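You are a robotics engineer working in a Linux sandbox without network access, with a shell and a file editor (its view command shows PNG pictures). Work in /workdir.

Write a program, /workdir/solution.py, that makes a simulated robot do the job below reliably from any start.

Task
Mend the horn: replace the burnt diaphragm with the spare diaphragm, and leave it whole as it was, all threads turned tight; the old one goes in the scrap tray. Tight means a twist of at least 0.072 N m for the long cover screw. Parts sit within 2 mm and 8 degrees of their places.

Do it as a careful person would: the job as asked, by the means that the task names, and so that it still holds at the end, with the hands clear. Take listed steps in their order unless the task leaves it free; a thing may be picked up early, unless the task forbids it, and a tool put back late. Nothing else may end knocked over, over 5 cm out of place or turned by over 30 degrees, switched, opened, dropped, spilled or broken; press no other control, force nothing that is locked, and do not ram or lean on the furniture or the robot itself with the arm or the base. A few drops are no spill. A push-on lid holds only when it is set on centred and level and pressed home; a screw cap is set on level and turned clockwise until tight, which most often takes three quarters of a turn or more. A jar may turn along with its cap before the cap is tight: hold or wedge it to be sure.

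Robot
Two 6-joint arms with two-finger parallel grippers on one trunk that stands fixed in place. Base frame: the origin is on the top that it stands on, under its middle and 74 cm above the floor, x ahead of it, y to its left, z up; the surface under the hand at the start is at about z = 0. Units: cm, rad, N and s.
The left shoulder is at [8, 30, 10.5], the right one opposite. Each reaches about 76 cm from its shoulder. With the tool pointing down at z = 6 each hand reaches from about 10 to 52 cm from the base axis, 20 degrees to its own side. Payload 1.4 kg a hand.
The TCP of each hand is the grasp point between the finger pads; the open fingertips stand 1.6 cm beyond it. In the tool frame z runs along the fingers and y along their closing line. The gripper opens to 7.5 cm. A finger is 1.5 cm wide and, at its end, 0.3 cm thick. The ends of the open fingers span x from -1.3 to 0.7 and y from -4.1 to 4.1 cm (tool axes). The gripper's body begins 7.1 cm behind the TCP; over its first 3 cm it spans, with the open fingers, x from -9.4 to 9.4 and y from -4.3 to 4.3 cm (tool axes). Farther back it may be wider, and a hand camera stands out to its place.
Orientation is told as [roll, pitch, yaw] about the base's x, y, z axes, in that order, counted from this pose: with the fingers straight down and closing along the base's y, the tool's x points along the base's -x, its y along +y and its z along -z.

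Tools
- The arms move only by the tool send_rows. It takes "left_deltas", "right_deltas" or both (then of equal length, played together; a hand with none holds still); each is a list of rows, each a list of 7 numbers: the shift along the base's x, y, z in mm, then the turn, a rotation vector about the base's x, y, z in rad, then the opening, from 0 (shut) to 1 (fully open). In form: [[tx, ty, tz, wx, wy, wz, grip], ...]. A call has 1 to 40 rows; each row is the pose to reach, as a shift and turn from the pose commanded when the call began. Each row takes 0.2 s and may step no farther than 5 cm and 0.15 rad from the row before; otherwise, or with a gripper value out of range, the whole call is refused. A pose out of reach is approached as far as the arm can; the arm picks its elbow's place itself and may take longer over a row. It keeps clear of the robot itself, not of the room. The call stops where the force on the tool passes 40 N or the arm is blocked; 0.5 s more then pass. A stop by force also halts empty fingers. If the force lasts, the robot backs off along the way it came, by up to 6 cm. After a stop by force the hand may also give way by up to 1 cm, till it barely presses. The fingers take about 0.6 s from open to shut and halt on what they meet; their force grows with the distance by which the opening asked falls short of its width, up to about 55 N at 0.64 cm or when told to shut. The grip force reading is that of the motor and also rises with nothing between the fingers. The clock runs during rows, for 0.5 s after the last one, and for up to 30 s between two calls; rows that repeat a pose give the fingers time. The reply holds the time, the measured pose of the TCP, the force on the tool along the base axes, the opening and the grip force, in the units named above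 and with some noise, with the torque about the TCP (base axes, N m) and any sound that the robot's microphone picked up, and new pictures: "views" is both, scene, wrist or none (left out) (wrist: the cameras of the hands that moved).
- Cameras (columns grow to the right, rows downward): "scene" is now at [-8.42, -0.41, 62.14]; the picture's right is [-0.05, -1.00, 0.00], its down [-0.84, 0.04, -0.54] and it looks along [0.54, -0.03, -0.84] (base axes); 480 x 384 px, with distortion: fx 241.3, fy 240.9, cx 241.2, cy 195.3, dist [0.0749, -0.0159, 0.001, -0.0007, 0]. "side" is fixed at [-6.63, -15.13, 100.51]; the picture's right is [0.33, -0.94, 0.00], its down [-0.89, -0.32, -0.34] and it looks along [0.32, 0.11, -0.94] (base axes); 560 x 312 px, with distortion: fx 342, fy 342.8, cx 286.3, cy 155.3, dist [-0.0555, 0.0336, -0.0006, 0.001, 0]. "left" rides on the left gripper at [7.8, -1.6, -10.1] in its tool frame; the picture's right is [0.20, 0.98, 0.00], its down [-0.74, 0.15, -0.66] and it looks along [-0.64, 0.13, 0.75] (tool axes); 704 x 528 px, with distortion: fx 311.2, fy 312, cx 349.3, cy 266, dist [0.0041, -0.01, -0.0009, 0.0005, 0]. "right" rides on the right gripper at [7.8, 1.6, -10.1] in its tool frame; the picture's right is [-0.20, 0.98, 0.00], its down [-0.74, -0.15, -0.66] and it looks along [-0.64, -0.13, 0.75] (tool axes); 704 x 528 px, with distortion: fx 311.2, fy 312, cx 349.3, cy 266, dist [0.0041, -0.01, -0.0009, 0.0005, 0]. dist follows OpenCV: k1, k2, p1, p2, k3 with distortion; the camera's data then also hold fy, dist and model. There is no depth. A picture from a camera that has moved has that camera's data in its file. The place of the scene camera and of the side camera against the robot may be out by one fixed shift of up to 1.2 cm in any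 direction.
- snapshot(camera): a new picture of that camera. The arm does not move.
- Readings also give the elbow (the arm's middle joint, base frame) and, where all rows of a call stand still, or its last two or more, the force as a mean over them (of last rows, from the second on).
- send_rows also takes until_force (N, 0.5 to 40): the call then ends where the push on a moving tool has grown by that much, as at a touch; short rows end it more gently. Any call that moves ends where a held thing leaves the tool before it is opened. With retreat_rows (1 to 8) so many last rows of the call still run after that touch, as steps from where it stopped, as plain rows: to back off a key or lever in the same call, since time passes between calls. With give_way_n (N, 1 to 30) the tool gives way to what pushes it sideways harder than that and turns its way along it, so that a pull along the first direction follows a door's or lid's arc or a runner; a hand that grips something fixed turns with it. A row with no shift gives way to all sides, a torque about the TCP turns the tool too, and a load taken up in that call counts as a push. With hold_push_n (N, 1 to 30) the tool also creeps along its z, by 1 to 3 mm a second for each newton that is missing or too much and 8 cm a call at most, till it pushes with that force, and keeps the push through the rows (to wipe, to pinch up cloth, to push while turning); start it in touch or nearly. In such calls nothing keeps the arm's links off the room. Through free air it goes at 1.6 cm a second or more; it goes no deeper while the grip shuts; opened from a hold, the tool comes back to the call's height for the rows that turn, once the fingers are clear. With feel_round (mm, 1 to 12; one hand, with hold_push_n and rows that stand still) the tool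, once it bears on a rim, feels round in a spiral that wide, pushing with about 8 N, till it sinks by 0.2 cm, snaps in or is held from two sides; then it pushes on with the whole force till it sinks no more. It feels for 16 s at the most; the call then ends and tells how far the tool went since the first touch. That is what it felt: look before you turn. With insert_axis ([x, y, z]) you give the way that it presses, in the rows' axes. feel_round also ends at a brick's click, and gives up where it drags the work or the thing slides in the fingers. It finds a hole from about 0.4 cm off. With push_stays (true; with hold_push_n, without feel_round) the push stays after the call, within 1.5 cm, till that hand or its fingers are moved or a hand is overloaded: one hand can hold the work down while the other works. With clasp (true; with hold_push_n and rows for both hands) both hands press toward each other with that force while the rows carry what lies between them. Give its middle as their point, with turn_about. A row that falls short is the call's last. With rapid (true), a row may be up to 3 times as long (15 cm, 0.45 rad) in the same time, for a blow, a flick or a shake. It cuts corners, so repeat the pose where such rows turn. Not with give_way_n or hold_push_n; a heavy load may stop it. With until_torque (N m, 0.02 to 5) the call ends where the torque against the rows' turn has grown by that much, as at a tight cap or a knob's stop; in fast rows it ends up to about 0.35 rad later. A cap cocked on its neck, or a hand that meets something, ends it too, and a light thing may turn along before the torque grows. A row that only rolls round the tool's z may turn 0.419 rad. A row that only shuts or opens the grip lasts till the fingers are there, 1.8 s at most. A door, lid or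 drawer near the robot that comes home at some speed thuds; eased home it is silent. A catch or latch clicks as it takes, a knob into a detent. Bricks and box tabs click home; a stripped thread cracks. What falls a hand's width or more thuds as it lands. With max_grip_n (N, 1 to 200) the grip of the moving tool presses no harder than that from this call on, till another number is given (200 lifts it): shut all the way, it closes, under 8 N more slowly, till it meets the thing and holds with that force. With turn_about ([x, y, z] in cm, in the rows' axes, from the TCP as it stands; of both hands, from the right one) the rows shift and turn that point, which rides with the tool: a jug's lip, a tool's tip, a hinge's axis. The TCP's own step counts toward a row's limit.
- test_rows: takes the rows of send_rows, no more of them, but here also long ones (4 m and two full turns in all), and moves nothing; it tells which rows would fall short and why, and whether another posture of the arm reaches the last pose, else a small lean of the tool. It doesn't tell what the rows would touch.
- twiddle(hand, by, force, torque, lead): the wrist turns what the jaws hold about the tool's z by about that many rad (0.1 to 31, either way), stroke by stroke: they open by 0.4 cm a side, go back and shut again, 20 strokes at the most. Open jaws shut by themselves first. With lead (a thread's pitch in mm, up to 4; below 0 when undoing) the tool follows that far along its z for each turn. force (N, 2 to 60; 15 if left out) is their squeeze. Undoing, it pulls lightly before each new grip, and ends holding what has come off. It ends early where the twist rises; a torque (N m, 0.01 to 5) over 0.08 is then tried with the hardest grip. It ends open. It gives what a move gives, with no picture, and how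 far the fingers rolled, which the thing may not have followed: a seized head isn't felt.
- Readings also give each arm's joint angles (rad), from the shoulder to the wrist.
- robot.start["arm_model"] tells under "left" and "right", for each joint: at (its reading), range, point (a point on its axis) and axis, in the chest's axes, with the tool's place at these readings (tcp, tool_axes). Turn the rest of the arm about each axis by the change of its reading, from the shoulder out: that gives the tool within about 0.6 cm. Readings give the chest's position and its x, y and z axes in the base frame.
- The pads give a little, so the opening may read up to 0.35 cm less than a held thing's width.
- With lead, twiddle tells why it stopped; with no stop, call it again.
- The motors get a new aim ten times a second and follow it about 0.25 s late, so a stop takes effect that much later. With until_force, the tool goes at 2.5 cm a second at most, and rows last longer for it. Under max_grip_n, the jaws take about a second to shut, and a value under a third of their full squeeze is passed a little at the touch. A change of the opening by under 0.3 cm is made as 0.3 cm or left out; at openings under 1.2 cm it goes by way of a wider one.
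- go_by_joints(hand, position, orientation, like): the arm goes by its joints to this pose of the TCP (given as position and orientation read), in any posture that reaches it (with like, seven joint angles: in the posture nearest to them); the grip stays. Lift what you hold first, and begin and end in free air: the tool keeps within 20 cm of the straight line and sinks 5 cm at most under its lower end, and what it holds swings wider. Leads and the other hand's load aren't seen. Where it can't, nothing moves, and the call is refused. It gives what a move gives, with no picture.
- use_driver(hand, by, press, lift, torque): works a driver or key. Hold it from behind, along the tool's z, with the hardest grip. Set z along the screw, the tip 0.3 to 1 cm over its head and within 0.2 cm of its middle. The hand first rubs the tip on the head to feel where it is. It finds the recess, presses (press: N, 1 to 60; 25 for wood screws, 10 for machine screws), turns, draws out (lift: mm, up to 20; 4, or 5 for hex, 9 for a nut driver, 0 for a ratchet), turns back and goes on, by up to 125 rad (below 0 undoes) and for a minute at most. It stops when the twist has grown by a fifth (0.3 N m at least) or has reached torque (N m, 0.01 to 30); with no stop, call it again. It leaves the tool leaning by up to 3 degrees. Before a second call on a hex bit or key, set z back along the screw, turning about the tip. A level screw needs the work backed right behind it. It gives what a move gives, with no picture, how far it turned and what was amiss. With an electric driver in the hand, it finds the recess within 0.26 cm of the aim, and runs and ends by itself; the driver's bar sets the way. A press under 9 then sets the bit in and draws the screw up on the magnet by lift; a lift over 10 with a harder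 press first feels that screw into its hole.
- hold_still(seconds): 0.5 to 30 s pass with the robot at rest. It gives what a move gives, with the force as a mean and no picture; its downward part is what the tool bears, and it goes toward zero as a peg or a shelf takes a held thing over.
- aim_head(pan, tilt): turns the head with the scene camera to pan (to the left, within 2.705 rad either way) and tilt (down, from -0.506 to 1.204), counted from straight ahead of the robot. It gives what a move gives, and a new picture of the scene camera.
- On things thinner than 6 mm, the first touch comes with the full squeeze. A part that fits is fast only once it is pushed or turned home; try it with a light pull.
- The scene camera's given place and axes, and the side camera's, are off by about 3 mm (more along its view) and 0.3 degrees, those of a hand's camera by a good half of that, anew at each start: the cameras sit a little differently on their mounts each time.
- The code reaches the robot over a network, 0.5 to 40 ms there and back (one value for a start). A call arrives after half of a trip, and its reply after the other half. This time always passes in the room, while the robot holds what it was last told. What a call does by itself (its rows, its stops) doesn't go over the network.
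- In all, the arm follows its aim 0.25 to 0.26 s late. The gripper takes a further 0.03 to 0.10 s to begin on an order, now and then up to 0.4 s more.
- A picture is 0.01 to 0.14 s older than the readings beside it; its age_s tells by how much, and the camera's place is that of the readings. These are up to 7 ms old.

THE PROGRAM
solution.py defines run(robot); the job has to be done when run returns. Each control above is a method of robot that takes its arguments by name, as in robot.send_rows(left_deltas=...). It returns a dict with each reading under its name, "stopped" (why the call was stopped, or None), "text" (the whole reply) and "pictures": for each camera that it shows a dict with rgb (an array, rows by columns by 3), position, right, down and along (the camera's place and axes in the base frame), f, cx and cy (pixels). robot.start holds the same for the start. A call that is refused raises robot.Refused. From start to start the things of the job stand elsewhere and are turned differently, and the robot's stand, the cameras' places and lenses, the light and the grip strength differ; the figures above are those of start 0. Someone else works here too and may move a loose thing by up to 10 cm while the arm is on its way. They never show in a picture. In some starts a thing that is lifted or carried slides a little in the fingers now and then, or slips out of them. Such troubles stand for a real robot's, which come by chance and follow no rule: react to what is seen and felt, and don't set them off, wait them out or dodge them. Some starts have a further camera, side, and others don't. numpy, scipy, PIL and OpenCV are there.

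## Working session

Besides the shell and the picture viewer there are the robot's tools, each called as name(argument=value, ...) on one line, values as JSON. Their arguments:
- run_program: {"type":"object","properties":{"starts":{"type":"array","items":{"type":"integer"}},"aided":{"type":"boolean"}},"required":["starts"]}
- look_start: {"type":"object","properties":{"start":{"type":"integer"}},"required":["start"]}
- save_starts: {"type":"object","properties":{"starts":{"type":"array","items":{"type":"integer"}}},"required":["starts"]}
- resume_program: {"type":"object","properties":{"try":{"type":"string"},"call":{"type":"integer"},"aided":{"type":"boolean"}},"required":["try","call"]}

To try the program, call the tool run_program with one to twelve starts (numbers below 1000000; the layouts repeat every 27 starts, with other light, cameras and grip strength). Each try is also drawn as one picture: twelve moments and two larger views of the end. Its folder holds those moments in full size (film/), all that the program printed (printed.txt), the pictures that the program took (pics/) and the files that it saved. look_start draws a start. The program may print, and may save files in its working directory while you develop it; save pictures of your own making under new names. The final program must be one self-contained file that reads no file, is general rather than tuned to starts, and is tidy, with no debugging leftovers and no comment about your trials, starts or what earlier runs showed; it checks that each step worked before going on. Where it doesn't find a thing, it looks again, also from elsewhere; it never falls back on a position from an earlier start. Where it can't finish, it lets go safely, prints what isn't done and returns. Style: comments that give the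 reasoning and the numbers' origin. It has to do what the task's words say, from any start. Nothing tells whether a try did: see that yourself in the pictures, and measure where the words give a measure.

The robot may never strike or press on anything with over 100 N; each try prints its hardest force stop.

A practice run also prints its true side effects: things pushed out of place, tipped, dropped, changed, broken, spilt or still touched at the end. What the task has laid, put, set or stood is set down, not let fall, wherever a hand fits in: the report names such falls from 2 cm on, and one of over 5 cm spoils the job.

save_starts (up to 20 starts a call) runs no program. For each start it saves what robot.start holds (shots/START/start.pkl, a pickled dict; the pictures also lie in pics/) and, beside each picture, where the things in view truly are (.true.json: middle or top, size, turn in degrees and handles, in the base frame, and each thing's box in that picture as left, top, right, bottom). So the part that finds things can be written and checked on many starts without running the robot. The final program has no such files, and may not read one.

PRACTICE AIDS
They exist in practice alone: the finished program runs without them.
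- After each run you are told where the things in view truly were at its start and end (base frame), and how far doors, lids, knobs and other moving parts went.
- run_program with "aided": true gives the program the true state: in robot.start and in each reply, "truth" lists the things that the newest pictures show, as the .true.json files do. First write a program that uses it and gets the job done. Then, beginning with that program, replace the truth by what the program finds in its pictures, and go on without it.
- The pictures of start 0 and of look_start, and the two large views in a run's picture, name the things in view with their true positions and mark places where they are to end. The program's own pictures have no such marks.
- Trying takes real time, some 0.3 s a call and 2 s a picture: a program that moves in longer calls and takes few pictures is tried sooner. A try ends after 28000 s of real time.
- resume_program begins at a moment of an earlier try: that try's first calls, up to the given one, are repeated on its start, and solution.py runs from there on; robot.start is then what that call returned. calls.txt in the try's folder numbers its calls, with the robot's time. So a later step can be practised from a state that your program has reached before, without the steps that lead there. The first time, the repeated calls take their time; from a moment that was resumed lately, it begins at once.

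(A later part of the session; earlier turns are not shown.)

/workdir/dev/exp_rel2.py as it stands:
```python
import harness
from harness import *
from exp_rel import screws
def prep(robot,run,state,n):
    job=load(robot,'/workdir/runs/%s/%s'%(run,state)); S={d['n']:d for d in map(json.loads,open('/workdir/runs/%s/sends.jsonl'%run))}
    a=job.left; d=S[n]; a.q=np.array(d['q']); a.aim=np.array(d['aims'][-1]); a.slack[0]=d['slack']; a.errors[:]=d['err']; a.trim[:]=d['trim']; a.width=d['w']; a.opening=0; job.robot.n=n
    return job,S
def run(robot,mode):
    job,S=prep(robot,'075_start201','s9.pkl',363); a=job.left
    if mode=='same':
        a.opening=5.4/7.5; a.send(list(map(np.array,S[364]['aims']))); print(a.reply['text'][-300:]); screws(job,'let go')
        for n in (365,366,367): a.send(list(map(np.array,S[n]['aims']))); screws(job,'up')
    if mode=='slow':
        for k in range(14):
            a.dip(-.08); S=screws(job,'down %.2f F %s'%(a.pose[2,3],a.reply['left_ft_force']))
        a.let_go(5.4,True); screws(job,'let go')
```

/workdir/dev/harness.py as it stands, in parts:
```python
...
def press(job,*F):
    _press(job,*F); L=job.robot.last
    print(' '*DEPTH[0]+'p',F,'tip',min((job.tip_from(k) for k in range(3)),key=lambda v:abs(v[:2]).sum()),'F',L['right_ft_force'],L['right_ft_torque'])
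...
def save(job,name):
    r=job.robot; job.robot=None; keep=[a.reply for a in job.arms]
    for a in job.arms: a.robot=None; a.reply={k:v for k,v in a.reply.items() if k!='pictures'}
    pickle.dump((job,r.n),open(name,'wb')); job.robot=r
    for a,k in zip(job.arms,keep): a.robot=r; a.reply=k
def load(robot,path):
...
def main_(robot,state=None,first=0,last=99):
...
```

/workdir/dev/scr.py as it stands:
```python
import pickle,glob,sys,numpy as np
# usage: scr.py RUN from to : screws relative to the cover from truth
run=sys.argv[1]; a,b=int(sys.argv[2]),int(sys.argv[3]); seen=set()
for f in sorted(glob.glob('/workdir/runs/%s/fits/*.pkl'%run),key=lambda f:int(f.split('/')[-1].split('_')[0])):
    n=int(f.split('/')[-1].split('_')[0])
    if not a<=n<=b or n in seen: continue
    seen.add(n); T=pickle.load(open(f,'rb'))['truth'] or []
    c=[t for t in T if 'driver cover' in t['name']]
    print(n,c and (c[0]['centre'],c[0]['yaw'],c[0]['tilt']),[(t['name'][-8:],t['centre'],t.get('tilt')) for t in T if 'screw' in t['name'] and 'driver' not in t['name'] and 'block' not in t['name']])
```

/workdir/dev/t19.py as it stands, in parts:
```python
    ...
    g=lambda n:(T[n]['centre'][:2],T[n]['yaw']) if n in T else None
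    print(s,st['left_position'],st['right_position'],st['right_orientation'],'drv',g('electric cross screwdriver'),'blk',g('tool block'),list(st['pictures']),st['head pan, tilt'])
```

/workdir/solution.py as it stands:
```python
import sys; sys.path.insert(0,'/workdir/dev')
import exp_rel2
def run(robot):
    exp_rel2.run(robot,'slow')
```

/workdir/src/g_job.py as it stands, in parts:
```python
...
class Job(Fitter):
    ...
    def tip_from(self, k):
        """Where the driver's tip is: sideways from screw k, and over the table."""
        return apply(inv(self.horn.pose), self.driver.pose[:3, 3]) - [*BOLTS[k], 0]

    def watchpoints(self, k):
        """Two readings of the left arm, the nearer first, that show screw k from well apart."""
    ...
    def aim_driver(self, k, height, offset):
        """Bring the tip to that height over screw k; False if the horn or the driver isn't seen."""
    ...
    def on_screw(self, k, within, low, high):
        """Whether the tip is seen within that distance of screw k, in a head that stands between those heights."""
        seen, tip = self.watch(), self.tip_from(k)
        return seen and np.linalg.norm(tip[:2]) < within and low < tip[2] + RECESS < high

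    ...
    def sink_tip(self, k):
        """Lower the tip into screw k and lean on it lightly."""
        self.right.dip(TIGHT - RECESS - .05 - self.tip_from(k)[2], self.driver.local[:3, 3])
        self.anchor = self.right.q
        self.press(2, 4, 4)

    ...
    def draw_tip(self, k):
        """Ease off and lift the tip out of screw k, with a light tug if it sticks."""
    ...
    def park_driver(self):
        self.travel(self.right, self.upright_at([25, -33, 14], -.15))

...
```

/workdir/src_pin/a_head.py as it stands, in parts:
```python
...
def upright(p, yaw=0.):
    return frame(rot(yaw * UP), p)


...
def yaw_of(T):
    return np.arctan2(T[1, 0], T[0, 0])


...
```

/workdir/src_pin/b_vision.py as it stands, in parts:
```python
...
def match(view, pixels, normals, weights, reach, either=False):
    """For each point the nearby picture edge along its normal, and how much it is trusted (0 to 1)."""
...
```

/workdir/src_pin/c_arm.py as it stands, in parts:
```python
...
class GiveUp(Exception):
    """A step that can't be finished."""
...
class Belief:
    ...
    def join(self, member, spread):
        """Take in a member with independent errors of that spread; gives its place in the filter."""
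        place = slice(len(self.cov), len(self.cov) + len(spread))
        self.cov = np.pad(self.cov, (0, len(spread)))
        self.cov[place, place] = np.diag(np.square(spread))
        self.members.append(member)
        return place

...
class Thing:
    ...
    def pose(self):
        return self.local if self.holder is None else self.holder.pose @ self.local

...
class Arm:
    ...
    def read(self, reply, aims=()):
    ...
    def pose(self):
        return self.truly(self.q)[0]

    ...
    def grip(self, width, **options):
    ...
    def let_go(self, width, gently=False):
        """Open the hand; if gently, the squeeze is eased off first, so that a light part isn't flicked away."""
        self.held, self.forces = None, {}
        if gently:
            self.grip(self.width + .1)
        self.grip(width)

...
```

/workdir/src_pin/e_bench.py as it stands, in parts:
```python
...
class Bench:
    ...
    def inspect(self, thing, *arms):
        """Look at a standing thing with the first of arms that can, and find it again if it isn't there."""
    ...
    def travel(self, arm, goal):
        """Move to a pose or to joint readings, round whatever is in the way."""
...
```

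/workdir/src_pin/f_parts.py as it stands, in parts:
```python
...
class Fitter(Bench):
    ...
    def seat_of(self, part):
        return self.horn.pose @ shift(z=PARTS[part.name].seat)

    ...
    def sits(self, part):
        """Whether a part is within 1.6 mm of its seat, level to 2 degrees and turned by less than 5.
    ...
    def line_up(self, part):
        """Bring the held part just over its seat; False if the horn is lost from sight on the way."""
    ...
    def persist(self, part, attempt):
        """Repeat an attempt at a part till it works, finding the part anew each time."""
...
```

```bash
cd /workdir; grep -l "exp_c" runs/*/solution.py | while read f; do d=$(dirname $f); echo "== $d $(grep -h 'exp_c.*run\|exp_c.*(' $f | tail -1)"; grep -v "^ *[=>.<]" $d/printed.txt | cut -c1-175 | head -9; done | sed 's/  */ /g' | head -120
```

```text
== runs/039_start5 from exp_cov import run
cover [38.2, -10.0, 10.9] t1 y-90 | [35.8, -6.6, 10.0] t1 [35.8, -13.7, 10.1] t1
[[ 0. 0. -0.01 0. 0. 0. ]
 [ 0. 0.01 -0.01 0. 0. 0. ]
 [ 0. 0.01 -0.01 0. 0. 0. ]]
0 [ 881. 547. 1174. 821. 1525. -42.] cover [38.2, -10.0, 10.7] t1 y-90 | [35.8, -6.6, 9.8] t1 [35.8, -13.7, 9.9] t1
0.3 [ 881. 547. 1174. 821. 1525. -41.] cover [38.2, -10.0, 10.7] t1 y-90 | [35.8, -6.6, 9.8] t1 [35.8, -13.7, 9.9] t1
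0.5 [ 881. 547. 1174. 822. 1524. -42.] cover [38.2, -10.0, 10.7] t1 y-90 | [35.8, -6.6, 9.8] t1 [35.8, -13.7, 9.9] t1
0.7 [ 881. 552. 1175. 820. 1525. -43.] cover [38.2, -10.0, 10.4] t1 y-92 | [41.8, -10.1, 9.6] t6 [35.7, -6.3, 9.6] t1 [35.6, -13.4, 9.6] t1
0.85 [ 881. 552. 1175. 820. 1525. -44.] cover [38.2, -10.0, 10.4] t1 y-92 | [41.8, -10.1, 9.6] t6 [35.7, -6.3, 9.6] t1 [35.6, -13.4, 9.6] t1
== runs/040_start5 from exp_cov import run
{'name': 'long cover screw', 'centre': [35.8, -6.6, 10.0], 'size': [0.9, 0.9, 3.4], 'yaw': 21.0, 'tilt': 1, 'foot_top_z': [8.3, 11.7]}
start [38.45 -9.9 8.81] cover [38.2, -10.0, 10.9] t1 y-90 | [35.8, -6.6, 10.0] t1 y21 [35.8, -13.7, 10.1] t1 y67
shifted [38.44 -9.72 8.86] cover [38.2, -9.9, 10.9] t1 y-90 | [35.8, -6.4, 10.0] t1 y21 [35.8, -13.5, 10.1] t1 y67
0 [38.37 -9.75 8.32] cover [38.2, -9.9, 10.3] t2 y-90 | [35.8, -6.5, 9.4] t0 y29 [35.7, -13.5, 9.6] t1 y23
1 [38.45 -9.86 7.88] cover [38.2, -10.0, 9.8] t0 y-89 | [35.7, -6.5, 9.4] t0 y29 [35.8, -13.6, 9.4] t0 y31
2 [38.45 -9.91 7.85] cover [38.3, -10.0, 9.8] t0 y-89 | [35.7, -6.5, 9.4] t0 y29 [35.8, -13.6, 9.4] t0 y31
3 [38.49 -9.88 7.83] cover [38.3, -10.0, 9.8] t0 y-89 | [35.7, -6.5, 9.4] t0 y29 [35.8, -13.6, 9.4] t0 y31
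4 [38.46 -9.88 7.84] cover [38.3, -10.0, 9.8] t0 y-89 | [35.7, -6.5, 9.4] t0 y29 [35.8, -13.6, 9.4] t0 y31
== runs/041_start5 from exp_cov import run
start [38.45 -9.9 8.81] cover [38.2, -10.0, 10.9] t1 y-90 | [35.8, -6.6, 10.0] t1 y21 [35.8, -13.7, 10.1] t1 y67
(0, 0) [38.47 -9.73 8.72] cover [38.3, -9.9, 10.7] t1 y-90 | [35.8, -6.4, 9.8] t1 y21 [35.8, -13.5, 9.9] t1 y67
 down [38.38 -9.85 8.12] cover [38.2, -10.0, 10.2] t1 y-90 | [35.8, -6.5, 9.4] t0 y114 [35.6, -13.2, 9.5] t4 y153
(0.1, 0) [38.76 -9.86 9.86] cover [38.5, -10.0, 11.8] t7 y-89 | [36.1, -6.7, 10.5] t7 y115 [36.1, -13.3, 11.2] t5 y154
 down [38.61 -9.67 8.7 ] cover [38.4, -9.9, 10.7] t6 y-89 | [36.3, -6.3, 9.5] t6 y127 [36.0, -13.1, 10.1] t4 y154
(-0.1, 0) [38.28 -9.81 8.58] cover [38.2, -9.9, 10.5] t5 y-89 | [35.8, -13.2, 9.9] t3 y154
 down [38.4 -9.87 8.21] cover [38.3, -10.0, 10.3] t4 y-89 | [35.9, -13.3, 9.6] t3 y154
(0, 0.1) [38.42 -9.67 8.74] cover [38.2, -9.8, 10.7] t5 y-89 | [35.9, -13.1, 10.0] t3 y155
 down [38.37 -9.82 8.13] cover [38.2, -10.0, 10.2] t4 y-89 | [35.8, -13.2, 9.5] t2 y154
== runs/042_start5 from exp_cov import run
start [38.45 -9.9 8.81] cover [38.2, -10.0, 10.9] t1 y-90 | [35.8, -6.6, 10.0] t1 y21 [35.8, -13.7, 10.1] t1 y67
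down [38.39 -9.82 7.75] cover [38.2, -10.0, 9.8] t0 y-90 | [35.8, -6.5, 9.4] t0 y24 [35.8, -13.6, 9.4] t0 y70
== runs/043_start5 from exp_cov import run
(0.2, 0) [38.68 -9.82 8.83] cover [38.5, -9.9, 10.8] t1 y-90 | [36.0, -6.5, 9.9] t1 y21 [36.0, -13.6, 10.0] t1 y67
 down [38.65 -9.79 7.93] cover [38.3, -10.0, 10.0] t0 y-90 | [35.8, -6.4, 9.4] t0 y22 [35.8, -13.6, 9.4] t0 y32
 up [38.53 -9.77 8.3 ] cover [38.3, -9.9, 10.2] t0 y-90 | [35.8, -6.4, 9.4] t0 y22 [35.8, -13.5, 9.4] t0 y32
(-0.2, 0) [38.31 -9.84 8.36] cover [38.1, -9.9, 10.2] t1 y-90 | [35.7, -6.4, 9.4] t0 y22 [35.7, -13.5, 9.5] t1 y34
 down [38.35 -9.88 7.93] cover [38.1, -9.9, 10.0] t1 y-90 | [35.7, -6.4, 9.4] t0 y22 [35.7, -13.5, 9.4] t0 y34
 up [38.32 -9.83 8.38] cover [38.1, -9.9, 10.2] t1 y-90 | [35.6, -6.4, 9.4] t0 y23 [35.7, -13.5, 9.5] t1 y34
(0, 0.2) [38.52 -9.38 9.86] cover [38.3, -9.6, 11.7] t7 y-88 | [35.8, -6.3, 10.4] t7 y26 [36.0, -13.3, 11.1] t7 y37
 down [38.38 -9.29 8.96] cover [38.2, -9.5, 11.0] t6 y-88 | [35.7, -6.2, 9.7] t6 y26 [35.9, -13.2, 10.3] t6 y37
 up [38.28 -9.21 10.58] cover [38.0, -9.3, 12.5] t8 y-89 | [35.6, -6.1, 11.1] t8 y26 [35.8, -13.1, 11.8] t8 y37
== runs/047_start15 
0 c[0,0,12] t2 y0| s1 d1 z10.1 t2 y-160 s2 d1 z10.3 t2 y-25 => c[1,0,0] t0 y0| s1 d1 z9.4 t0 y114 s2 d1 z9.4 t0 y-55 pull 3
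1 c[0,1,12] t2 y0| s1 d2 z10.0 t2 y117 s2 d2 z10.3 t2 y-54 => c[0,0,0] t0 y0| s1 d0 z9.4 t0 y117 s2 d1 z9.4 t0 y-54 pull 3
2 c[0,0,11] t2 y-1| s1 d2 z10.0 t2 y116 s2 d2 z10.2 t2 y-54 => c[0,0,1] t1 y0| s1 d1 z9.4 t0 y111 s2 d0 z9.4 t0 y-83 pull 3
3 c[0,1,13] t1 y0| s1 d2 z10.2 t1 y110 s2 d1 z10.3 t1 y-86 => c[1,0,1] t2 y0| s1 d2 z9.4 t0 y-163 s2 d3 z9.5 t2 y-54 BAD
== runs/048_start15 
 landed c[1,0,5] t1 y10| s1 d0 z9.5 t5 y-150 s2 d2 z9.5 t1 y-13
 0.1 c[3,0,3] t1 y6| s1 d1 z9.5 t6 y-152 s2 d2 z9.5 t0 y-13
 0.05 c[0,-3,3] t5 y4| s0 d1 z9.4 t0 y176 s1 d3 z9.8 t2 y-171 s2 d1 z9.5 t0 y-1
 0 c[1,0,3] t3 y-1| s0 d1 z9.4 t0 y176 s1 d2 z9.6 t3 y-175 s2 d1 z9.4 t0 y28
0 c[0,2,12] t1 y10| s1 d1 z10.1 t1 y-150 s2 d2 z10.2 t1 y-13 => c[1,0,3] t3 y-1| s0 d1 z9.4 t0 y176 s1 d3 z9.6 t3 y-175 s2 d1 z9.4 t0 y28 pull 3
 landed c[2,-1,5] t1 y10| s0 d0 z9.5 t1 y-174 s1 d3 z9.8 t6 y163 s2 d1 z9.5 t1 y38
 0.1 c[1,-3,4] t2 y4| s0 d0 z9.4 t0 y-107 s1 d3 z9.8 t5 y159 s2 d1 z9.5 t0 y35
 0.05 c[0,1,3] t2 y0| s0 d1 z9.4 t0 y-107 s1 d3 z9.7 t5 y154 s2 d1 z9.4 t0 y13
 0 c[1,0,2] t2 y-1| s0 d1 z9.4 t0 y-107 s1 d3 z9.7 t5 y153 s2 d1 z9.4 t0 y13
== runs/049_start15 
turn 0.35 lug [-3.3 13.4 7.6] s1 [-1. 15.] z9.8 t6 y-139 inhand [0. 0. 0.]
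 0.16 lug [-2.9 13.4 6. ] s1 [-0. 15.] z9.6 t6 y-139 inhand [ 0. 0. -0.]
 0.40 lug [-2.5 13.3 3.1] s1 [-0. 15.] z9.5 t6 y-139 inhand [ 0. 0.1 -0. ]
 0.58 lug [-2.7 13.1 1.4] s1 [-0. 15.] z9.5 t7 y-139 inhand [ 0. -0. -0.1]
 up c[-1,4,25] t7 y20| s1 d1 z10.9 t7 y-139 s2 d1 z11.8 t7 y-4
turn 0.22 lug [-1.3 8.4 7.6] s1 [ 2. 10.] z9.8 t6 y-146 inhand [0. 0. 0.]
 0.40 lug [-1.7 8.1 5.6] s1 [1. 9.] z9.6 t6 y-146 inhand [ 0. -0. -0.]
 0.58 lug [-0.3 8.2 1.7] s1 [3. 9.] z9.5 t9 y-146 inhand [ 0.1 -0.1 -0. ]
 up c[-2,5,26] t7 y13| s1 d0 z11.0 t7 y-146 s2 d1 z11.9 t7 y-11
== runs/050_start15 
0 [0.2 0. 8.9 0. ] => [ 0.9 -0.8 -0.6 -0.3] c[1,-1,0] t0 y0| s0 d1 z9.4 t0 y122 s1 d1 z9.4 t0 y-157 s2 d1 z9.4 t0 y-29 
 pull 4
1 [-0. 0.1 8.5 0.2] => [0. 0. 0. 0.] c[24,-37,-7] t49 y13| s1 d10 z11.4 t49 y-131 BAD
== runs/051_start15 
0 [-0.2 -0.4 8.3 -0.2] => [ 1.1 -0.6 -0.6 -0.4] c[1,0,0] t0 y0| s0 d1 z9.4 t0 y151 s1 d1 z9.4 t0 y-163 s2 d1 z9.4 t0 y-62 
 pull (4, 1)
1 [ 0.2 -0.3 8.3 0.1] => [ 1.1 -0.4 -0.6 -0.5] c[1,1,0] t0 y0| s0 d1 z9.4 t0 y-179 s1 d1 z9.4 t0 y-143 s2 d1 z9.4 t0 y-66 
 pull (4, 1)
2 [-0.3 0.2 7.6 0.1] => [ 1.1 -1. -0.8 -0.1] c[1,0,0] t0 y0| s0 d1 z9.4 t0 y-179 s1 d1 z9.4 t0 y-150 s2 d1 z9.4 t0 y-64 
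 pull (4, 1)
3 [-0.2 -0.5 7.2 0.1] => [ 0.1 -0.6 -0.8 0.7] c[-1,1,0] t0 y0| s0 d2 z9.4 t0 y175 s1 d2 z9.4 t0 y-51 s2 d1 z9.4 t0 y-63 
 pull (4, 0)
4 [ 1.2 -0.5 7.7 0.2] => [0.1 1.1 2. 0.9] c[1,3,2] t3 y-5| s0 d1 z9.4 t0 y-175 s1 d1 z9.5 t0 y112 s2 d7 z9.5 t7 y-65 BAD
== runs/052_start15 
0 [-1.3 0.2 6.6 -0.2] => [ 0. -0. -0.3 -0.8] c[0,0,0] t0 y-1| s0 d1 z9.4 t0 y168 s1 d1 z9.4 t0 y-160 s2 d2 z9.4 t0 y-20 
 pull (4, 1)
1 [0.5 1.6 8.4 0.1] => [ 0.2 -0.3 -0.1 -0.3] c[1,-1,0] t0 y-1| s0 d1 z9.4 t0 y169 s1 d1 z9.4 t0 y-120 s2 d1 z9.4 t0 y-20 
 pull (4, 1)
2 [ 0.3 1.3 4.3 -0. ] => [-0.2 0.1 -0.8 -0.6] c[1,1,0] t0 y-1| s0 d1 z9.4 t0 y-168 s1 d1 z9.4 t0 y58 s2 d1 z9.4 t0 y-56 
Traceback (most recent call last):
== runs/058_start21 def run(robot): exp_c3.first(robot,'/workdir/runs/057_start21/s9.pkl')
[held] 302
X 0 M 0 pick False 0 seat False 0 sink 0 run_driver 0 hunt 0
Traceback (most recent call last):
 File "solution.py", line 3, in run
 def run(robot): exp_c3.first(robot,'/workdir/runs/057_start21/s9.pkl')
== runs/059_start21 def run(robot): exp_c3.again(robot,'/workdir/runs/058_start21/held.pkl',(.2,0,0))
True [ 1.6 -0.7 11.5 0. -0.2 -0.2]
cover [38.4, -10.1, 11.0] t0 y-90 | [35.9, -6.6, 10.2] t0 y-152 [35.8, -13.6, 10.2] t0 y9
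cover [38.2, -10.0, 9.8] t0 y-90 | [41.9, -10.0, 9.4] t0 y162 [35.7, -6.5, 9.4] t0 y-135 [35.8, -13.6, 9.4] t0 y11
== runs/060_start21 def run(robot): exp_c3.again(robot,'/workdir/runs/058_start21/held.pkl',(-.22,.22,0))
True [-2.5 2.2 10.1 0.5 0.2 0. ]
cover [38.0, -9.8, 10.8] t0 y-90 | [35.5, -6.3, 10.1] t0 y-152 [35.4, -13.3, 10.0] t0 y10
cover [38.2, -10.0, 9.8] t0 y-89 | [41.9, -10.0, 9.4] t0 y-175 [35.8, -6.5, 9.4] t0 y153 [35.8, -13.6, 9.4] t0 y13
```

```bash
cd /workdir; cat dev/exp_c2.py | cut -c1-220; for r in 047 048 050 051 052; do tail -n +2 runs/${r}_start15/solution.py | tr '\n' ';'; echo; done; ls -d runs/04[4-6]* runs/05[3-5]*
```

```text
from harness import *
def quiet(f,*a,**k):
    with contextlib.redirect_stdout(None): return f(*a,**k)
def state(job):
    T=job.robot.last.get('truth') or []; C=[t for t in T if 'blue' in t['name']][0]; H=[t for t in T if 'speaker' in t['name']]; S=[t for t in T if t['name']=='long cover screw']
    c=np.array(C['centre']); bad=False; s='c%s t%d y%d|'%(((c-H[0]['centre']-[.44,0,5.6])*10).round().astype(int).tolist() if H else c,C['tilt'],C['yaw']-(H[0]['yaw'] if H else -90))
    for t in S:
        p=rot(-np.radians(C['yaw']+90)*UP)@(t['centre']-c)+[.44,0,0]; k=np.argmin([np.linalg.norm(p[:2]-b) for b in BOLTS]); d=np.linalg.norm(p[:2]-BOLTS[k])
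        s+=' s%d d%.0f z%.1f t%d y%d'%(k,d*10,t['centre'][2],t['tilt'],t['yaw']); bad|=d>.35
    return s.replace(', ',','),bad
def align(job,off=np.eye(4),rise=1.15):
    a,part=job.left,job.cover
    hover=lambda r: a.above(job.seat_of(part)@off@inv(part.local),r,part.local[:3,3])
    job.check_load(a,job.horn); a.go(hover(rise),pace=.8); job.check_load(a,job.horn)
    for _ in range(3):
        a.settle(hover(rise),(.06,.06,.15),.012,part.local[:3,3]); job.see(a,job.horn,part)
        if np.linalg.norm((apply(a.pose,part.local[:3,3])-apply(hover(rise),part.local[:3,3]))[:2])<.09: break
def stroke(job,depths):
    a=job.left; L=abs(a.lever(a.q,job.cover.local[:3,3])); r=a.rest()
    a.send([r+SHOULDER*(np.sign(d)*a.PLAY[1]+d/L) for d in depths])
def pull(job):
    a=job.left
    for d in (2,3,4,5):
        stroke(job,[-d/2,-d,-d])
        if job.cover.pose[2,3]>PLATE+.9: break
    a.send([a.rest()]); a.dip(PLATE+4-job.cover.pose[2,3]); job.horn.local=shift(-1,1.3)@job.horn.local; job.horn.loosen([2,2,0,0,0,.08]); job.inspect(job.horn,a); job.travel(a,a.above(job.seat_of(job.cover)@inv(job.cove
def fast(job): stroke(job,[3.5,3.5,1.6,1.6])
def slow(job): job.left.dip(PLATE-job.cover.pose[2,3]-.05,job.cover.local[:3,3])
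def creep(job): stroke(job,list(np.linspace(.3,1.7,25)))
def run(robot,run,method,n,off=np.eye(4)):
    job=load(robot,f'/workdir/runs/{run}/s9.pkl'); a=job.left
    quiet(job.inspect,job.cover,a); quiet(job.pick,job.cover,job.horn_grips(job.cover,job.cover.pose)[0])
    quiet(job.travel,a,a.above(job.seat_of(job.cover)@inv(job.cover.local),5,job.cover.local[:3,3]))
    for k in range(n):
        quiet(align,job,off); s0,b0=state(job)
        if b0: print('bad after pull',s0); return
        quiet(method,job); quiet(job.check_load,a,job.horn); s1,b1=state(job)
        if b1: print(k,s0,'=>',s1,'BAD'); return
        print(k,s0,'=>',s1,'pull',quiet(pull,job))
def twist(job):
    a,part=job.left,job.cover; slow(job); job.check_load(a,job.horn); print('    landed',state(job)[0],file=OUT[0])
    for t in (.1,.05,0):
        goal=job.seat_of(part)@upright(-.05*UP,t)@inv(part.local)
        a.go(goal,pace=.5); a.settle(goal,(.08,.08,.15),.015,part.local[:3,3],3); job.check_load(a,job.horn); print('    ',t,state(job)[0],file=OUT[0])
OUT=[None]
def one(job):
    T=job.robot.last.get('truth') or []; S=[t for t in T if t['name']=='long cover screw']; H=[t for t in T if 'speaker' in t['name']][0]
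    R=rot(-np.radians(H['yaw']+90+120)*UP); t=min(S,key=lambda t:np.linalg.norm((R@(np.array(t['centre'])-H['centre']))[:2]-[4.1,0]))
    lug=apply(upright(0*UP,-np.radians(120))@inv(job.horn.pose)@job.cover.pose,[*BOLTS[1],0])-[4.1,0,PLATE]
    return 'lug %s s1 %s z%.1f t%d y%d inhand %s'%((lug*10).round(1),((R@(np.array(t['centre'])-H['centre']))[:2]*10-[41,0]).round(),t['centre'][2],t['tilt'],t['yaw'],(gap(job.ref,job.cover.local)[3:]*57).round(1))
def run1(robot,run,turns):
    job=load(robot,f'/workdir/runs/{run}/s9.pkl'); a=job.left; part=job.cover
    quiet(job.inspect,job.cover,a); quiet(job.pick,job.cover,job.horn_grips(job.cover,job.cover.pose)[0])
    quiet(job.travel,a,a.above(job.seat_of(job.cover)@inv(job.cover.local),5,job.cover.local[:3,3]))
    ax=np.r_[-BOLTS[1][1],BOLTS[1][0],0]/4.1
    for turn in turns:
        off=upright(0*UP,turn)@shift(*BOLTS[1])@frame(rot(.07*ax))@shift(*-BOLTS[1])
        quiet(align,job,off,.9); job.ref=part.local; print('turn',turn,one(job))
        L=abs(a.lever(a.q,part.local[:3,3])); r=a.rest(); last=a.q
        for d in np.arange(.1,1.5,.06):
            a.send([r+SHOULDER*(a.PLAY[1]+d/L)])
            if abs(a.q-last)[1]*L>.08:
                last=a.q; quiet(job.check_load,a,job.horn); print('   %.2f'%d,one(job))
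                if apply(inv(job.horn.pose)@part.pose,[*BOLTS[1],0])[2]<PLATE+.2: break
        quiet(pull,job); quiet(job.check_load,a,job.horn); print('   up',state(job)[0])
        if state(job)[1]: return
def level(job,off,rise):
    a,part=job.left,job.cover
    hover=lambda r: job.seat_of(part)@shift(z=r)@off@inv(part.local)
    job.check_load(a,job.horn); a.go(hover(1.3),pace=.8); job.check_load(a,job.horn)
    for _ in range(3):
        a.settle(hover(rise),(.06,.06,.1),.012,part.local[:3,3]); job.see(a,job.horn,part)
        if np.linalg.norm((apply(a.pose,part.local[:3,3])-apply(hover(rise),part.local[:3,3]))[:2])<.09: break
def run2(robot,run,offs,rise=.8):
    job=load(robot,f'/workdir/runs/{run}/s9.pkl'); a=job.left; part=job.cover
    quiet(job.inspect,job.cover,a); quiet(job.pick,job.cover,job.horn_grips(job.cover,job.cover.pose)[0])
    quiet(job.travel,a,a.above(job.seat_of(job.cover)@inv(job.cover.local),5,job.cover.local[:3,3])); loc=part.local
    for k,o in enumerate(offs):
        quiet(level,job,upright([o[0],o[1],0],o[2]),rise); s0,b0=state(job); g=(gap(job.seat_of(part),part.pose)*[10,10,10,57,57,57])[[0,1,2,5]].round(1)
        if b0: print('bad after pull',s0); return
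        part.put(shift(z=PLATE),np.repeat([.15,.03],3),job.horn); quiet(a.let_go,5.4); quiet(job.see,a,job.horn,part); s1,b1=state(job)
        print(k,g,'=>',(gap(job.seat_of(part),part.pose)*[10,10,10,57,57,57])[[0,1,2,5]].round(1),s1,'BAD'*bool(b1))
        if b1: return
        quiet(a.go,part.pose@inv(loc)); quiet(a.settle,part.pose@inv(loc),(.15,.15,.1),.025); quiet(a.grip,0,max_grip_n=20); job.take(a,part); a.forces['weight']=(part.local[:3,3],.9*UP); print('   pull',quiet(pull,job))
import exp_c2 as e;def run(robot): e.run(robot,'046_start15',e.fast,14);
import exp_c2 as e;def run(robot): e.OUT[0]=sys.stdout; e.run(robot,'046_start15',e.twist,8,e.upright(0*e.UP,.17));
import exp_c2 as e;def run(robot): e.run2(robot,'046_start15',[(0,0,0)]*4+[(.1,0,0),(-.1,0,0),(0,.1,0),(0,-.1,0),(0,0,.025),(0,0,-.025),(.18,0,0),(-.18,0,0),(0,.18,0),(0,-.18,0),(0,0,.045),(0,0,-.045)]);
import exp_c2 as e;def run(robot): e.run2(robot,'046_start15',[(0,0,0)]*4+[(.1,0,0),(-.1,0,0),(0,.1,0),(0,-.1,0),(0,0,.025),(0,0,-.025),(.18,0,0),(-.18,0,0),(0,.18,0),(0,-.18,0),(0,0,.045),(0,0,-.045)]);
import exp_c2 as e;def run(robot): e.run2(robot,'046_start15',[(-.12,0,0),(0,.12,0),(.12,0,0),(0,-.12,0),(0,0,.03),(0,0,-.03),(-.2,0,0),(0,.2,0),(.2,0,0),(0,-.2,0)]);
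runs/044_start10
runs/045_start10
runs/045_start7
runs/046_start11
runs/046_start13
runs/046_start15
runs/046_start18
runs/046_start23
runs/046_start32
runs/053_start11
runs/053_start15
runs/053_start32
runs/053_start36
runs/054_start0
runs/054_start12
runs/054_start14
runs/054_start16
runs/054_start36
runs/054_start8
runs/055_start8
```

```bash
cd /workdir; cat > dev/relstat.py <<'E'
import pickle,glob,sys,re,numpy as np
def T(run,n):
    f=glob.glob('%s/fits/%03d_*.pkl'%(run,n))
    return (pickle.load(open(f[0],'rb')).get('truth') or []) if f else []
def rel(run,n):
    try:
        c,h=[pickle.load(open('%s/fits/%03d_%s.pkl'%(run,n,k),'rb'))['fit'] for k in('cover','horn')]
    except Exception: return None
    R=np.linalg.inv(h)@c
    return np.r_[R[:2,3]*10,(R[2,3]-7.8)*10,R[:2,2]*57,np.degrees(np.arctan2(R[1,0],R[0,0]))]
for lg in sorted(glob.glob('/workdir/runs/%s*/log.txt'%(sys.argv[1] if len(sys.argv)>1 else ''))):
    run=lg[:-8]; L=open(lg).read().split('\n')
    for i,l in enumerate(L):
        if '= sits(cover' in l:
            ns=[]
            for m in L[i::-1]:
                x=re.match(r'\s*[.X][ wM]? (\d+) l',m)
                if x and int(x[1]) not in ns: ns.append(int(x[1]))
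                if len(ns)==2: break
            A,B=T(run,ns[1]),T(run,ns[0])
            c=[t for t in A if 'driver cover' in t['name']]; h=[t for t in B if t['name']=='speaker horn']
            if not c or not h: continue
            S0=[t for t in A if t['name'].endswith('cover screw')]; S=[t for t in B if t['name'].endswith('cover screw')]
            if not S: continue
            spin=[]
            for s in S0:
                t=min(S,key=lambda t:np.linalg.norm(np.subtract(t['centre'],s['centre']))); spin.append('%d%s'%((t['yaw']-s['yaw']+180)%360-180,'t%d'%s['tilt'] if s['tilt']>1 else ''))
            r=rel(run,ns[1])
            print(run.split('/')[-1].replace('_start','_'),r is not None and ' '.join('%.1f'%x for x in r),'|',*spin,'BAD'*any(s['centre'][2]!=9.4 or s['tilt'] for s in S))
E
python dev/relstat.py | paste - - | column -t -s $'\t'
```

```text
bash: column: command not found
```

```bash
cd /workdir; python dev/relstat.py
```

```text
053_11 -0.6 -0.6 7.7 -0.1 0.3 -0.0 | 87 -4 
053_15 0.1 0.6 7.0 0.3 -0.3 -0.1 | -3 0 
053_32 -0.2 -0.4 9.1 -0.4 0.0 0.1 | -50 -8 
054_0 -0.1 -0.6 7.6 0.2 -0.5 0.2 | 13 16 
054_12 0.1 0.1 7.4 -0.3 -0.1 0.1 | 0 6 
054_14 -0.2 0.3 8.0 -0.0 -0.2 -0.0 | 54 -20 
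054_16 -0.6 0.1 7.7 0.2 -0.4 0.1 | 7 0 0 
054_36 -0.6 0.0 7.0 0.2 0.3 0.2 | 19 -115 -1 
056_8 0.1 -0.2 7.0 0.2 -0.2 0.1 | -5 -1 BAD
056_8 0.1 -0.3 8.1 -0.3 0.3 0.0 | -4 0 BAD
056_8 -0.0 0.7 8.3 0.3 -0.4 0.1 | -1 1 BAD
056_8 0.4 -0.4 7.5 0.1 -0.1 -0.4 | 0 -1 BAD
057_17 -0.0 0.5 7.6 0.2 -0.1 -0.1 | -1 13 11 
057_19 0.1 -0.4 7.0 0.2 -0.3 -0.0 | 1 4 
057_20 0.1 -0.2 8.1 -0.0 0.4 -0.5 | 4 51 23t3 
057_21 -0.2 -0.6 8.6 0.5 0.1 -0.4 | -20 75 
057_22 -0.6 0.1 7.4 0.1 -0.4 -0.1 | 1 38 
057_24 0.6 -0.4 6.3 -2.0 2.4 -0.4 | 0t4 0 1t4 
057_26 0.1 -0.4 7.0 -0.1 0.2 -0.0 | 1 2 
058_21 -0.9 -0.6 9.6 0.3 -0.5 0.0 | 4 -2 7 
062_24 -0.3 0.2 12.3 0.2 -0.4 -0.0 | 0 0 -28 
062_25 0.1 -0.3 9.9 0.2 -0.0 -0.2 | 41 2 BAD
062_40 -0.7 0.6 11.7 0.1 -0.3 -0.1 | -20 107 
062_41 0.3 0.4 11.2 0.1 -0.1 0.0 | -1 0 
062_42 -0.0 0.7 10.1 0.3 -0.3 0.1 | -17 40 
062_43 -0.3 0.2 8.9 0.0 -0.1 0.0 | -5 0 
062_7 -0.5 0.8 10.9 -0.1 -0.1 -0.2 | -2 -17 
062_8 0.0 0.8 9.8 0.2 -0.6 0.1 | 0 2 -4 
064_48 -1.4 -0.7 9.7 0.3 -0.5 -0.2 | 14 42 
064_57 -0.2 0.4 8.9 0.1 -0.4 -0.1 | 76 -23 -27 
064_59 0.1 -0.5 10.5 -0.3 -0.4 -0.1 | 0 0 
064_60 -0.5 0.6 9.5 0.5 -0.4 0.0 | 2 -3 
064_63 -1.0 -0.7 11.1 0.3 -0.0 -0.3 | 51 40 -3 
064_65 0.5 0.9 9.6 0.1 -0.1 0.1 | 14 5 BAD
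064_65 0.4 -0.2 10.8 -0.3 -0.1 -0.0 | 1 6 
064_72 0.4 -0.6 10.8 -0.4 0.2 -0.1 | 0 42 
064_77 -0.3 -0.0 10.3 -0.1 -0.1 0.1 | 3 -1 
071_100 -1.0 0.1 9.9 0.3 -0.3 0.0 | -19 37 
071_101 0.4 -0.7 10.8 0.2 0.3 -0.1 | 9 11 -5 BAD
071_102 -1.0 0.2 9.4 0.2 -0.5 0.1 | 1 -65 
071_103 0.3 -0.7 10.1 -0.1 0.0 0.2 | 0 3 
071_104 -0.6 0.5 10.6 0.2 -0.3 0.4 | -133 -27 BAD
071_112 0.1 0.9 10.2 0.1 -0.3 0.0 | 5 1 -53 
071_55 0.6 -1.0 10.3 -0.1 0.1 0.2 | -1 0 
071_58 -0.2 0.7 8.6 0.4 -0.5 -0.1 | 0 18 1 
071_63 0.0 -0.1 9.9 0.2 0.4 0.0 | 0 11 -3 
071_64 0.8 -1.1 9.6 0.1 -0.3 0.0 | -84 3 0 
071_82 0.1 -0.1 10.0 -0.1 -0.0 0.1 | -2 66 
071_85 -0.6 0.5 8.6 0.5 -0.7 0.0 | 136 -1 33 
075_101 0.6 -0.0 9.7 0.1 -0.0 -0.0 | 0 -1 0 
075_113 -0.6 0.6 9.8 0.4 -0.4 -0.1 | 2 1 
075_114 -0.7 -0.7 9.4 0.5 -0.2 -0.1 | 27 24 
075_115 -0.2 0.6 11.3 0.3 -0.5 -0.2 | 8 3 
075_201 -0.5 -0.4 9.9 -0.0 0.2 -0.1 | 0 7 BAD
075_206 -0.2 0.0 9.5 0.3 -0.4 -0.1 | -92 -32 -17 BAD
075_58 0.3 1.2 9.9 0.3 -0.6 0.2 | -23 7 -2 
075_85 -0.2 -0.1 10.7 -0.1 -0.3 -0.1 | 1 17 -33 
076_201 0.2 -0.5 10.5 -0.2 0.2 -0.0 | 0 0 
```

```bash
cd /workdir; for r in 057_start21 057_start24; do a=$(grep "STEP 9 " runs/$r/log.txt | sed 's/.*call \([0-9]*\).*/\1/'); b=$(grep "STEP 10 " runs/$r/log.txt | sed 's/.*call \([0-9]*\).*/\1/'); python dev/scr.py $r $((a+12)) $b | sed "s/'er screw', //g" | cut -c1-150; grep "FAILED\|DONE" runs/$r/log.txt; done; diff <(sed -n '/def line_up/,/def seat(/p' src_bak4/f_parts.py) <(sed -n '/def line_up/,/def seat(/p' src/f_parts.py) | head -30
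```

```text
302 ([32.8, 35.2, 5.0], -28.0, 7) [([28.7, 34.7, 3.7], 7), ([35.0, 31.4, 4.3], 7)]
304 ([38.0, -10.1, 14.8], -90.0, 0) [([35.5, -6.6, 14.0], 0), ([35.6, -13.7, 14.0], 0)]
306 ([38.0, -10.0, 12.1], -90.0, 1) [([35.5, -6.5, 11.3], 1), ([35.6, -13.7, 11.2], 1)]
308 ([38.2, -10.0, 10.8], -90.0, 0) [([35.7, -6.5, 10.0], 0), ([35.7, -13.6, 10.0], 0)]
314 ([38.2, -10.1, 10.6], -90.0, 2) [([35.8, -6.6, 9.9], 2), ([35.7, -13.5, 9.8], 2)]
319 ([38.3, -10.0, 10.7], -90.0, 0) [([35.9, -6.5, 9.9], 0), ([35.8, -13.5, 9.9], 0)]
324 ([38.3, -10.0, 9.8], -89.0, 0) [([35.8, -6.4, 9.4], 0), ([35.8, -13.5, 9.4], 0)]
FAILED tighten the cover screws GiveUp('screw 1 could not be turned')
482 ([34.0, 28.8, 5.1], -33.0, 7) [([36.1, 31.9, 4.5], 7), ([29.8, 28.6, 3.8], 7), ([35.7, 24.8, 4.5], 7)]
484 ([33.2, -15.2, 15.1], -90.0, 1) [([36.8, -15.3, 14.3], 1), ([30.7, -11.7, 14.2], 1), ([30.6, -18.7, 14.3], 1)]
486 ([33.1, -15.0, 12.2], -90.0, 0) [([36.7, -15.1, 11.4], 0), ([30.6, -11.5, 11.5], 0), ([30.5, -18.5, 11.4], 0)]
488 ([33.2, -14.9, 10.8], -90.0, 1) [([36.8, -15.0, 10.0], 1), ([30.7, -11.4, 10.1], 1), ([30.6, -18.4, 10.0], 1)]
499 ([33.2, -15.0, 10.4], -91.0, 4) [([36.9, -15.1, 9.8], 4), ([30.8, -11.4, 9.4], 0), ([30.8, -18.6, 9.7], 4)]
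504 ([33.2, -15.0, 9.8], -90.0, 0) [([36.9, -15.0, 9.4], 0), ([30.8, -11.4, 9.4], 0), ([30.7, -18.5, 9.4], 0)]
=== DONE call 645 t 1063.8 real 1743
5c5,6
<         for rise in (2.8, low + .5 * (part is self.cover), None):
---
>         # On the way down the hand overshoots by 3 mm, and by as much again with its first correction.
>         for rise in (2.8, low + (.65 if part is self.cover else .3), None):
9a11,12
>         # The cover's screws find their holes from 3 mm off; the other parts stay where they are put.
>         near = .1 if part is self.cover else .06
11c14
<             arm.settle(self.hover(part, low), (.06, .06, .12), .012, part.local[:3, 3])
---
>             arm.settle(self.hover(part, low), (near, near, 2 * near), .012, part.local[:3, 3])
15c18
<             if miss < .09:
---
>             if miss < 1.5 * near:
17c20
<         return miss < .15
---
>         return miss < 2.5 * near
```

```bash
cd /workdir; cat > dev/exp_seat.py <<'E'
import harness
from harness import *
def truth(job):
    T=job.robot.last.get('truth') or []
    H=[t for t in T if t['name']=='speaker horn']; C=[t for t in T if 'driver cover' in t['name']]
    if not H: return dict(cover=None,screws={},lost=0)
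    y=np.radians(H[0]['yaw']+90); R=rot(-y*UP); hc=np.array([*H[0]['centre'][:2],0]); out={}; lost=0
    for t in T:
        if t['name']=='long cover screw':
            p=R@(t['centre']-hc)
            if p[2]<7: lost+=1; continue
            k=int(np.argmin([np.linalg.norm(p[:2]-b) for b in BOLTS]))
            out[k]=[round(float(np.linalg.norm(p[:2]-BOLTS[k])),2),round(p[2],1),t['tilt'],t['yaw']]
    c=C and [*(R@(C[0]['centre']-hc)-[.44,0,9.8]).round(2).tolist(),C[0]['tilt'],C[0]['yaw']-H[0]['yaw']]
    return dict(cover=c,screws=out,lost=lost)
def est(job): return (gap(job.seat_of(job.cover),job.cover.pose)*[10,10,10,57,57,57]).round(1).tolist()
def creep(job,to):
    a,c=job.left,job.cover
    for _ in range(6):
        h=c.pose[2,3]-PLATE
        if h<to+.1: break
        a.dip(-min(.25,max(.08,h-to-.1)),c.local[:3,3])
def low(job,R):
    creep(job,.58); job.see(job.left,job.horn,job.cover); R['low']=est(job),truth(job); return False
def held(job,R):
    job.left.dip(PLATE-job.cover.pose[2,3]-.05,job.cover.local[:3,3]); job.see(job.left,job.horn,job.cover); R['low']=est(job),truth(job); return True
def light(job,R):
    job.left.grip(0,max_grip_n=5); return held(job,R)
def lightlow(job,R):
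    job.left.grip(0,max_grip_n=5); return low(job,R)
def drop(job,R): return False
def free(job,ks):
    job.inspect(job.horn,job.left); job.travel(job.left,job.watchpoints(0)[0])
    for k in (2,0,1):
        if k not in ks: continue
        offset=np.zeros(2)
        for _ in range(4):
            if not job.aim_driver(k,LOOSE+.35,offset):
                job.park_driver(); job.inspect(job.horn,job.left); continue
            job.sink_tip(k); ok=job.on_screw(k,.25,LOOSE-.25,LOOSE+.25); offset=np.clip(.6*(offset-job.tip_from(k)[:2]),-.2,.2)
            if ok: job.press(7,7,10,10,13,13,13,13,10,7,5)
            job.draw_tip(k)
            if ok: break
    job.park_driver()
def run(robot,variants,minutes,state=None):
    t0=time.time(); V=[globals()[v] for v in variants]; count=[int(abs(robot.start['left_position'][0])*100)]; res=[]
    def seat(job,part):
        if part is not job.cover: return seat0(job,part)
        arm,size=job.left,PARTS['cover']
        for _ in range(3):
            if job.line_up(part): break
            arm.dip(size.seat+5-part.pose[2,3]); job.inspect(job.horn,arm)
        else: raise GiveUp('line up')
        v=V[count[0]%len(V)]; count[0]+=1; R=dict(v=v.__name__,n=job.robot.n,hover=(est(job),truth(job)))
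        gently=v(job,R)
        part.put(upright(size.seat*UP,yaw_of(inv(job.horn.pose)@part.pose)),np.repeat([.15,.03],3),job.horn)
        arm.let_go(size.opening,gently); arm.dip(3); seen=job.see(arm,job.horn,part); R['end']=est(job),truth(job); arm.grip(7.5)
        R['call']=job.robot.n; save(job,'t%d.pkl'%job.robot.n); res.append(R)
        with open('trials.jsonl','a') as f: f.write(json.dumps(R)+'\n')
        return True
    seat0=Job.seat; Job.seat=seat
    with open('log.txt','w',buffering=1) as f, contextlib.redirect_stdout(f):
        job=load(robot,state) if state else main_(robot,last=8)
        try:
            job.persist(job.cover,job.install)
            while time.time()-t0<60*minutes and not os.path.exists('/workdir/dev/STOP'):
                ks=[k for k,s in res[-1]['end'][1]['screws'].items() if s[0]<.2]
                for j in range(3):
                    free(job,ks)
                    try: job.persist(job.cover,job.install); break
                    except HeldDown: pass
                else: raise GiveUp('held down')
        except Exception as e: print('FAILED',repr(e),traceback.format_exc())
    print(len(res),[l[:100] for l in open('log.txt') if l.startswith('FAILED')])
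E
cat > solution.py <<'E'
import sys; sys.path.insert(0,'/workdir/dev')
import exp_seat
def run(robot):
    exp_seat.run(robot,['low','held','light','lightlow'],4,'/workdir/runs/075_start201/s9.pkl')
E
cat > dev/trials.py <<'E'
import json,glob,sys,numpy as np,collections
S=collections.defaultdict(list)
def good(s): return s[1]==9.4 and s[2]==0
for f in sorted(x for r in sys.argv[1].split(',') for x in glob.glob('/workdir/runs/%s*/trials.jsonl'%r)):
    dam=set()
    for R in map(json.loads,open(f)):
        h,e=R['hover'][1]['screws'],R['end'][1]['screws']
        spin=[abs((e[k][3]-h[k][3]+180)%360-180) for k in h if k in e and k not in dam]
        new=[k for k in '012' if k not in dam and not(k in e and good(e[k]))]
        fatal=[k for k in new if k not in e or e[k][0]>.33]
        l=R.get('low')
        if new or len(sys.argv)>2: print(f.split('/')[-2],R['call'],R['v'],R['hover'][0][:3],'low',l and (l[0],list(l[1]['screws'].values())),'end',R['end'][1]['cover'],{k:e.get(k) for k in (new+list(dam))},spin)
        S[R['v']].append((3-len(dam),bool(new),bool(fatal),spin,l[0][2] if l else R['hover'][0][2]))
        dam={k for k in '012' if k not in e or e[k][0]>.33}
for v,L in S.items():
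    sp=np.array([x for l in L for x in l[3]])
    print(v,'n',len(L),'screws',sum(l[0] for l in L),'bad',sum(l[1] for l in L),'fatal',sum(l[2] for l in L),'spin>15: %.2f >50: %.2f'%((sp>15).mean(),(sp>50).mean()),'height',np.percentile([l[4] for l in L],[10,50,90]))
E
```

```text
(no output)
```

resume_program(try="075_start201", call=335, aided=true)

```text
start 201: the program ran to its end; ended at 909 s after 185 calls; force stops 0; side effects: hn drivers power is still touched; picture: runs/080_start201/film.png
truly, at the start (base frame, cm): spare diaphragm middle [15.5, 0.4, 0.8], turned 167.0 degrees; blue driver cover middle [33.2, 5.0, 9.8], turned -90.0 degrees; scrap top [33.8, 33.0, 0.4], turned -90.0 degrees; way bar (green end pushed in: it drives in; red: o middle [37.8, -27.3, 10.8], slid to -0.5 (shut -0.5, open 0.5); scrap tray middle [33.8, 33.0, 1.5], turned -90.0 degrees; electric cross screwdriver middle [37.8, -27.7, 15.9], turned -16.0 degrees; tool block middle [41.6, -29.2, 3.5], turned -19.0 degrees; cross screwdriver middle [45.7, -30.6, 10.1], turned -19.0 degrees; spirit bottle middle [18.3, -23.0, 4.1], turned -91.0 degrees; screw block middle [21.8, 21.0, 1.3], turned -90.0 degrees; speaker horn middle [32.8, 5.0, 4.2], turned -90.0 degrees; pink packing pad middle [23.3, -13.0, 0.4], turned -90.0 degrees; leaflet middle [56.9, 3.8, 13.3], turned -105.0 degrees
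truly, at the end (base frame, cm): spare diaphragm middle [35.6, 9.1, 8.6], turned 6.0 degrees; clamping ring middle [35.6, 9.2, 9.5], turned 4.0 degrees; blue driver cover middle [35.6, 9.6, 9.8], turned 7.0 degrees; long cover screw middle [35.2, 13.2, 9.4], turned 11.0 degrees; long cover screw middle [32.3, 6.7, 9.4], turned 68.0 degrees; long cover screw middle [39.4, 7.5, 9.4], turned 75.0 degrees; burnt diaphragm middle [33.6, 33.0, 1.2], turned -32.0 degrees; scrap top [33.8, 33.0, 0.4], turned -90.0 degrees; electric cross screwdriver middle [18.7, -41.3, 26.1], turned -44.0 degrees; way bar (green end pushed in: it drives in; red: o middle [18.0, -40.0, 21.2], slid to -0.5 (shut -0.5, open 0.5); electric cross screwdriver shaft middle [16.6, -39.5, 16.1], turned to 15858.5 degrees (shut 0.0, open 360.0); screw block middle [21.8, 21.0, 1.3], turned -90.0 degrees; speaker horn middle [35.6, 9.1, 4.2], turned 5.0 degrees; scrap tray middle [33.8, 33.0, 1.5], turned -90.0 degrees; spirit bottle middle [18.3, -23.0, 4.1], turned -91.0 degrees; cross screwdriver middle [45.7, -30.6, 10.1], turned -19.0 degrees
truly, parts that move: way bar (green end pushed in: it drives in; red: o slides from -5 (shut) to 5 (open) mm: -5 at the start, -5 to -5 on the way, -5 at the end; electric cross screwdriver shaft turns from 0 (shut) to 360 (open) degrees: 14915 at the start, 14915 to 15858.5 on the way, 15858.5 at the end
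1 ["FAILED GiveUp('the horn can not be seen well') Traceback (most recent call last):\n"]
```

```bash
cd /workdir; python dev/trials.py 080 all; df -h /workdir | tail -1; du -sh runs
```

```text
080_start201 399 lightlow [0.5, -0.5, 10.8] low ([0.8, -0.9, 6.0, -0.3, -0.2, -0.0], [[0.07, 9.6, 1, -28.0], [0.21, 9.6, 1, -67.0]]) end [-0.04, 0.0, 0.0, 0, 0.0] {} [1.0, 12.0]
lightlow n 1 screws 3 bad 0 fatal 0 spin>15: 0.00 >50: 0.00 height [6. 6. 6.]
/dev/vda        252G  5.5G   76G   7% /
3.6G	runs
```

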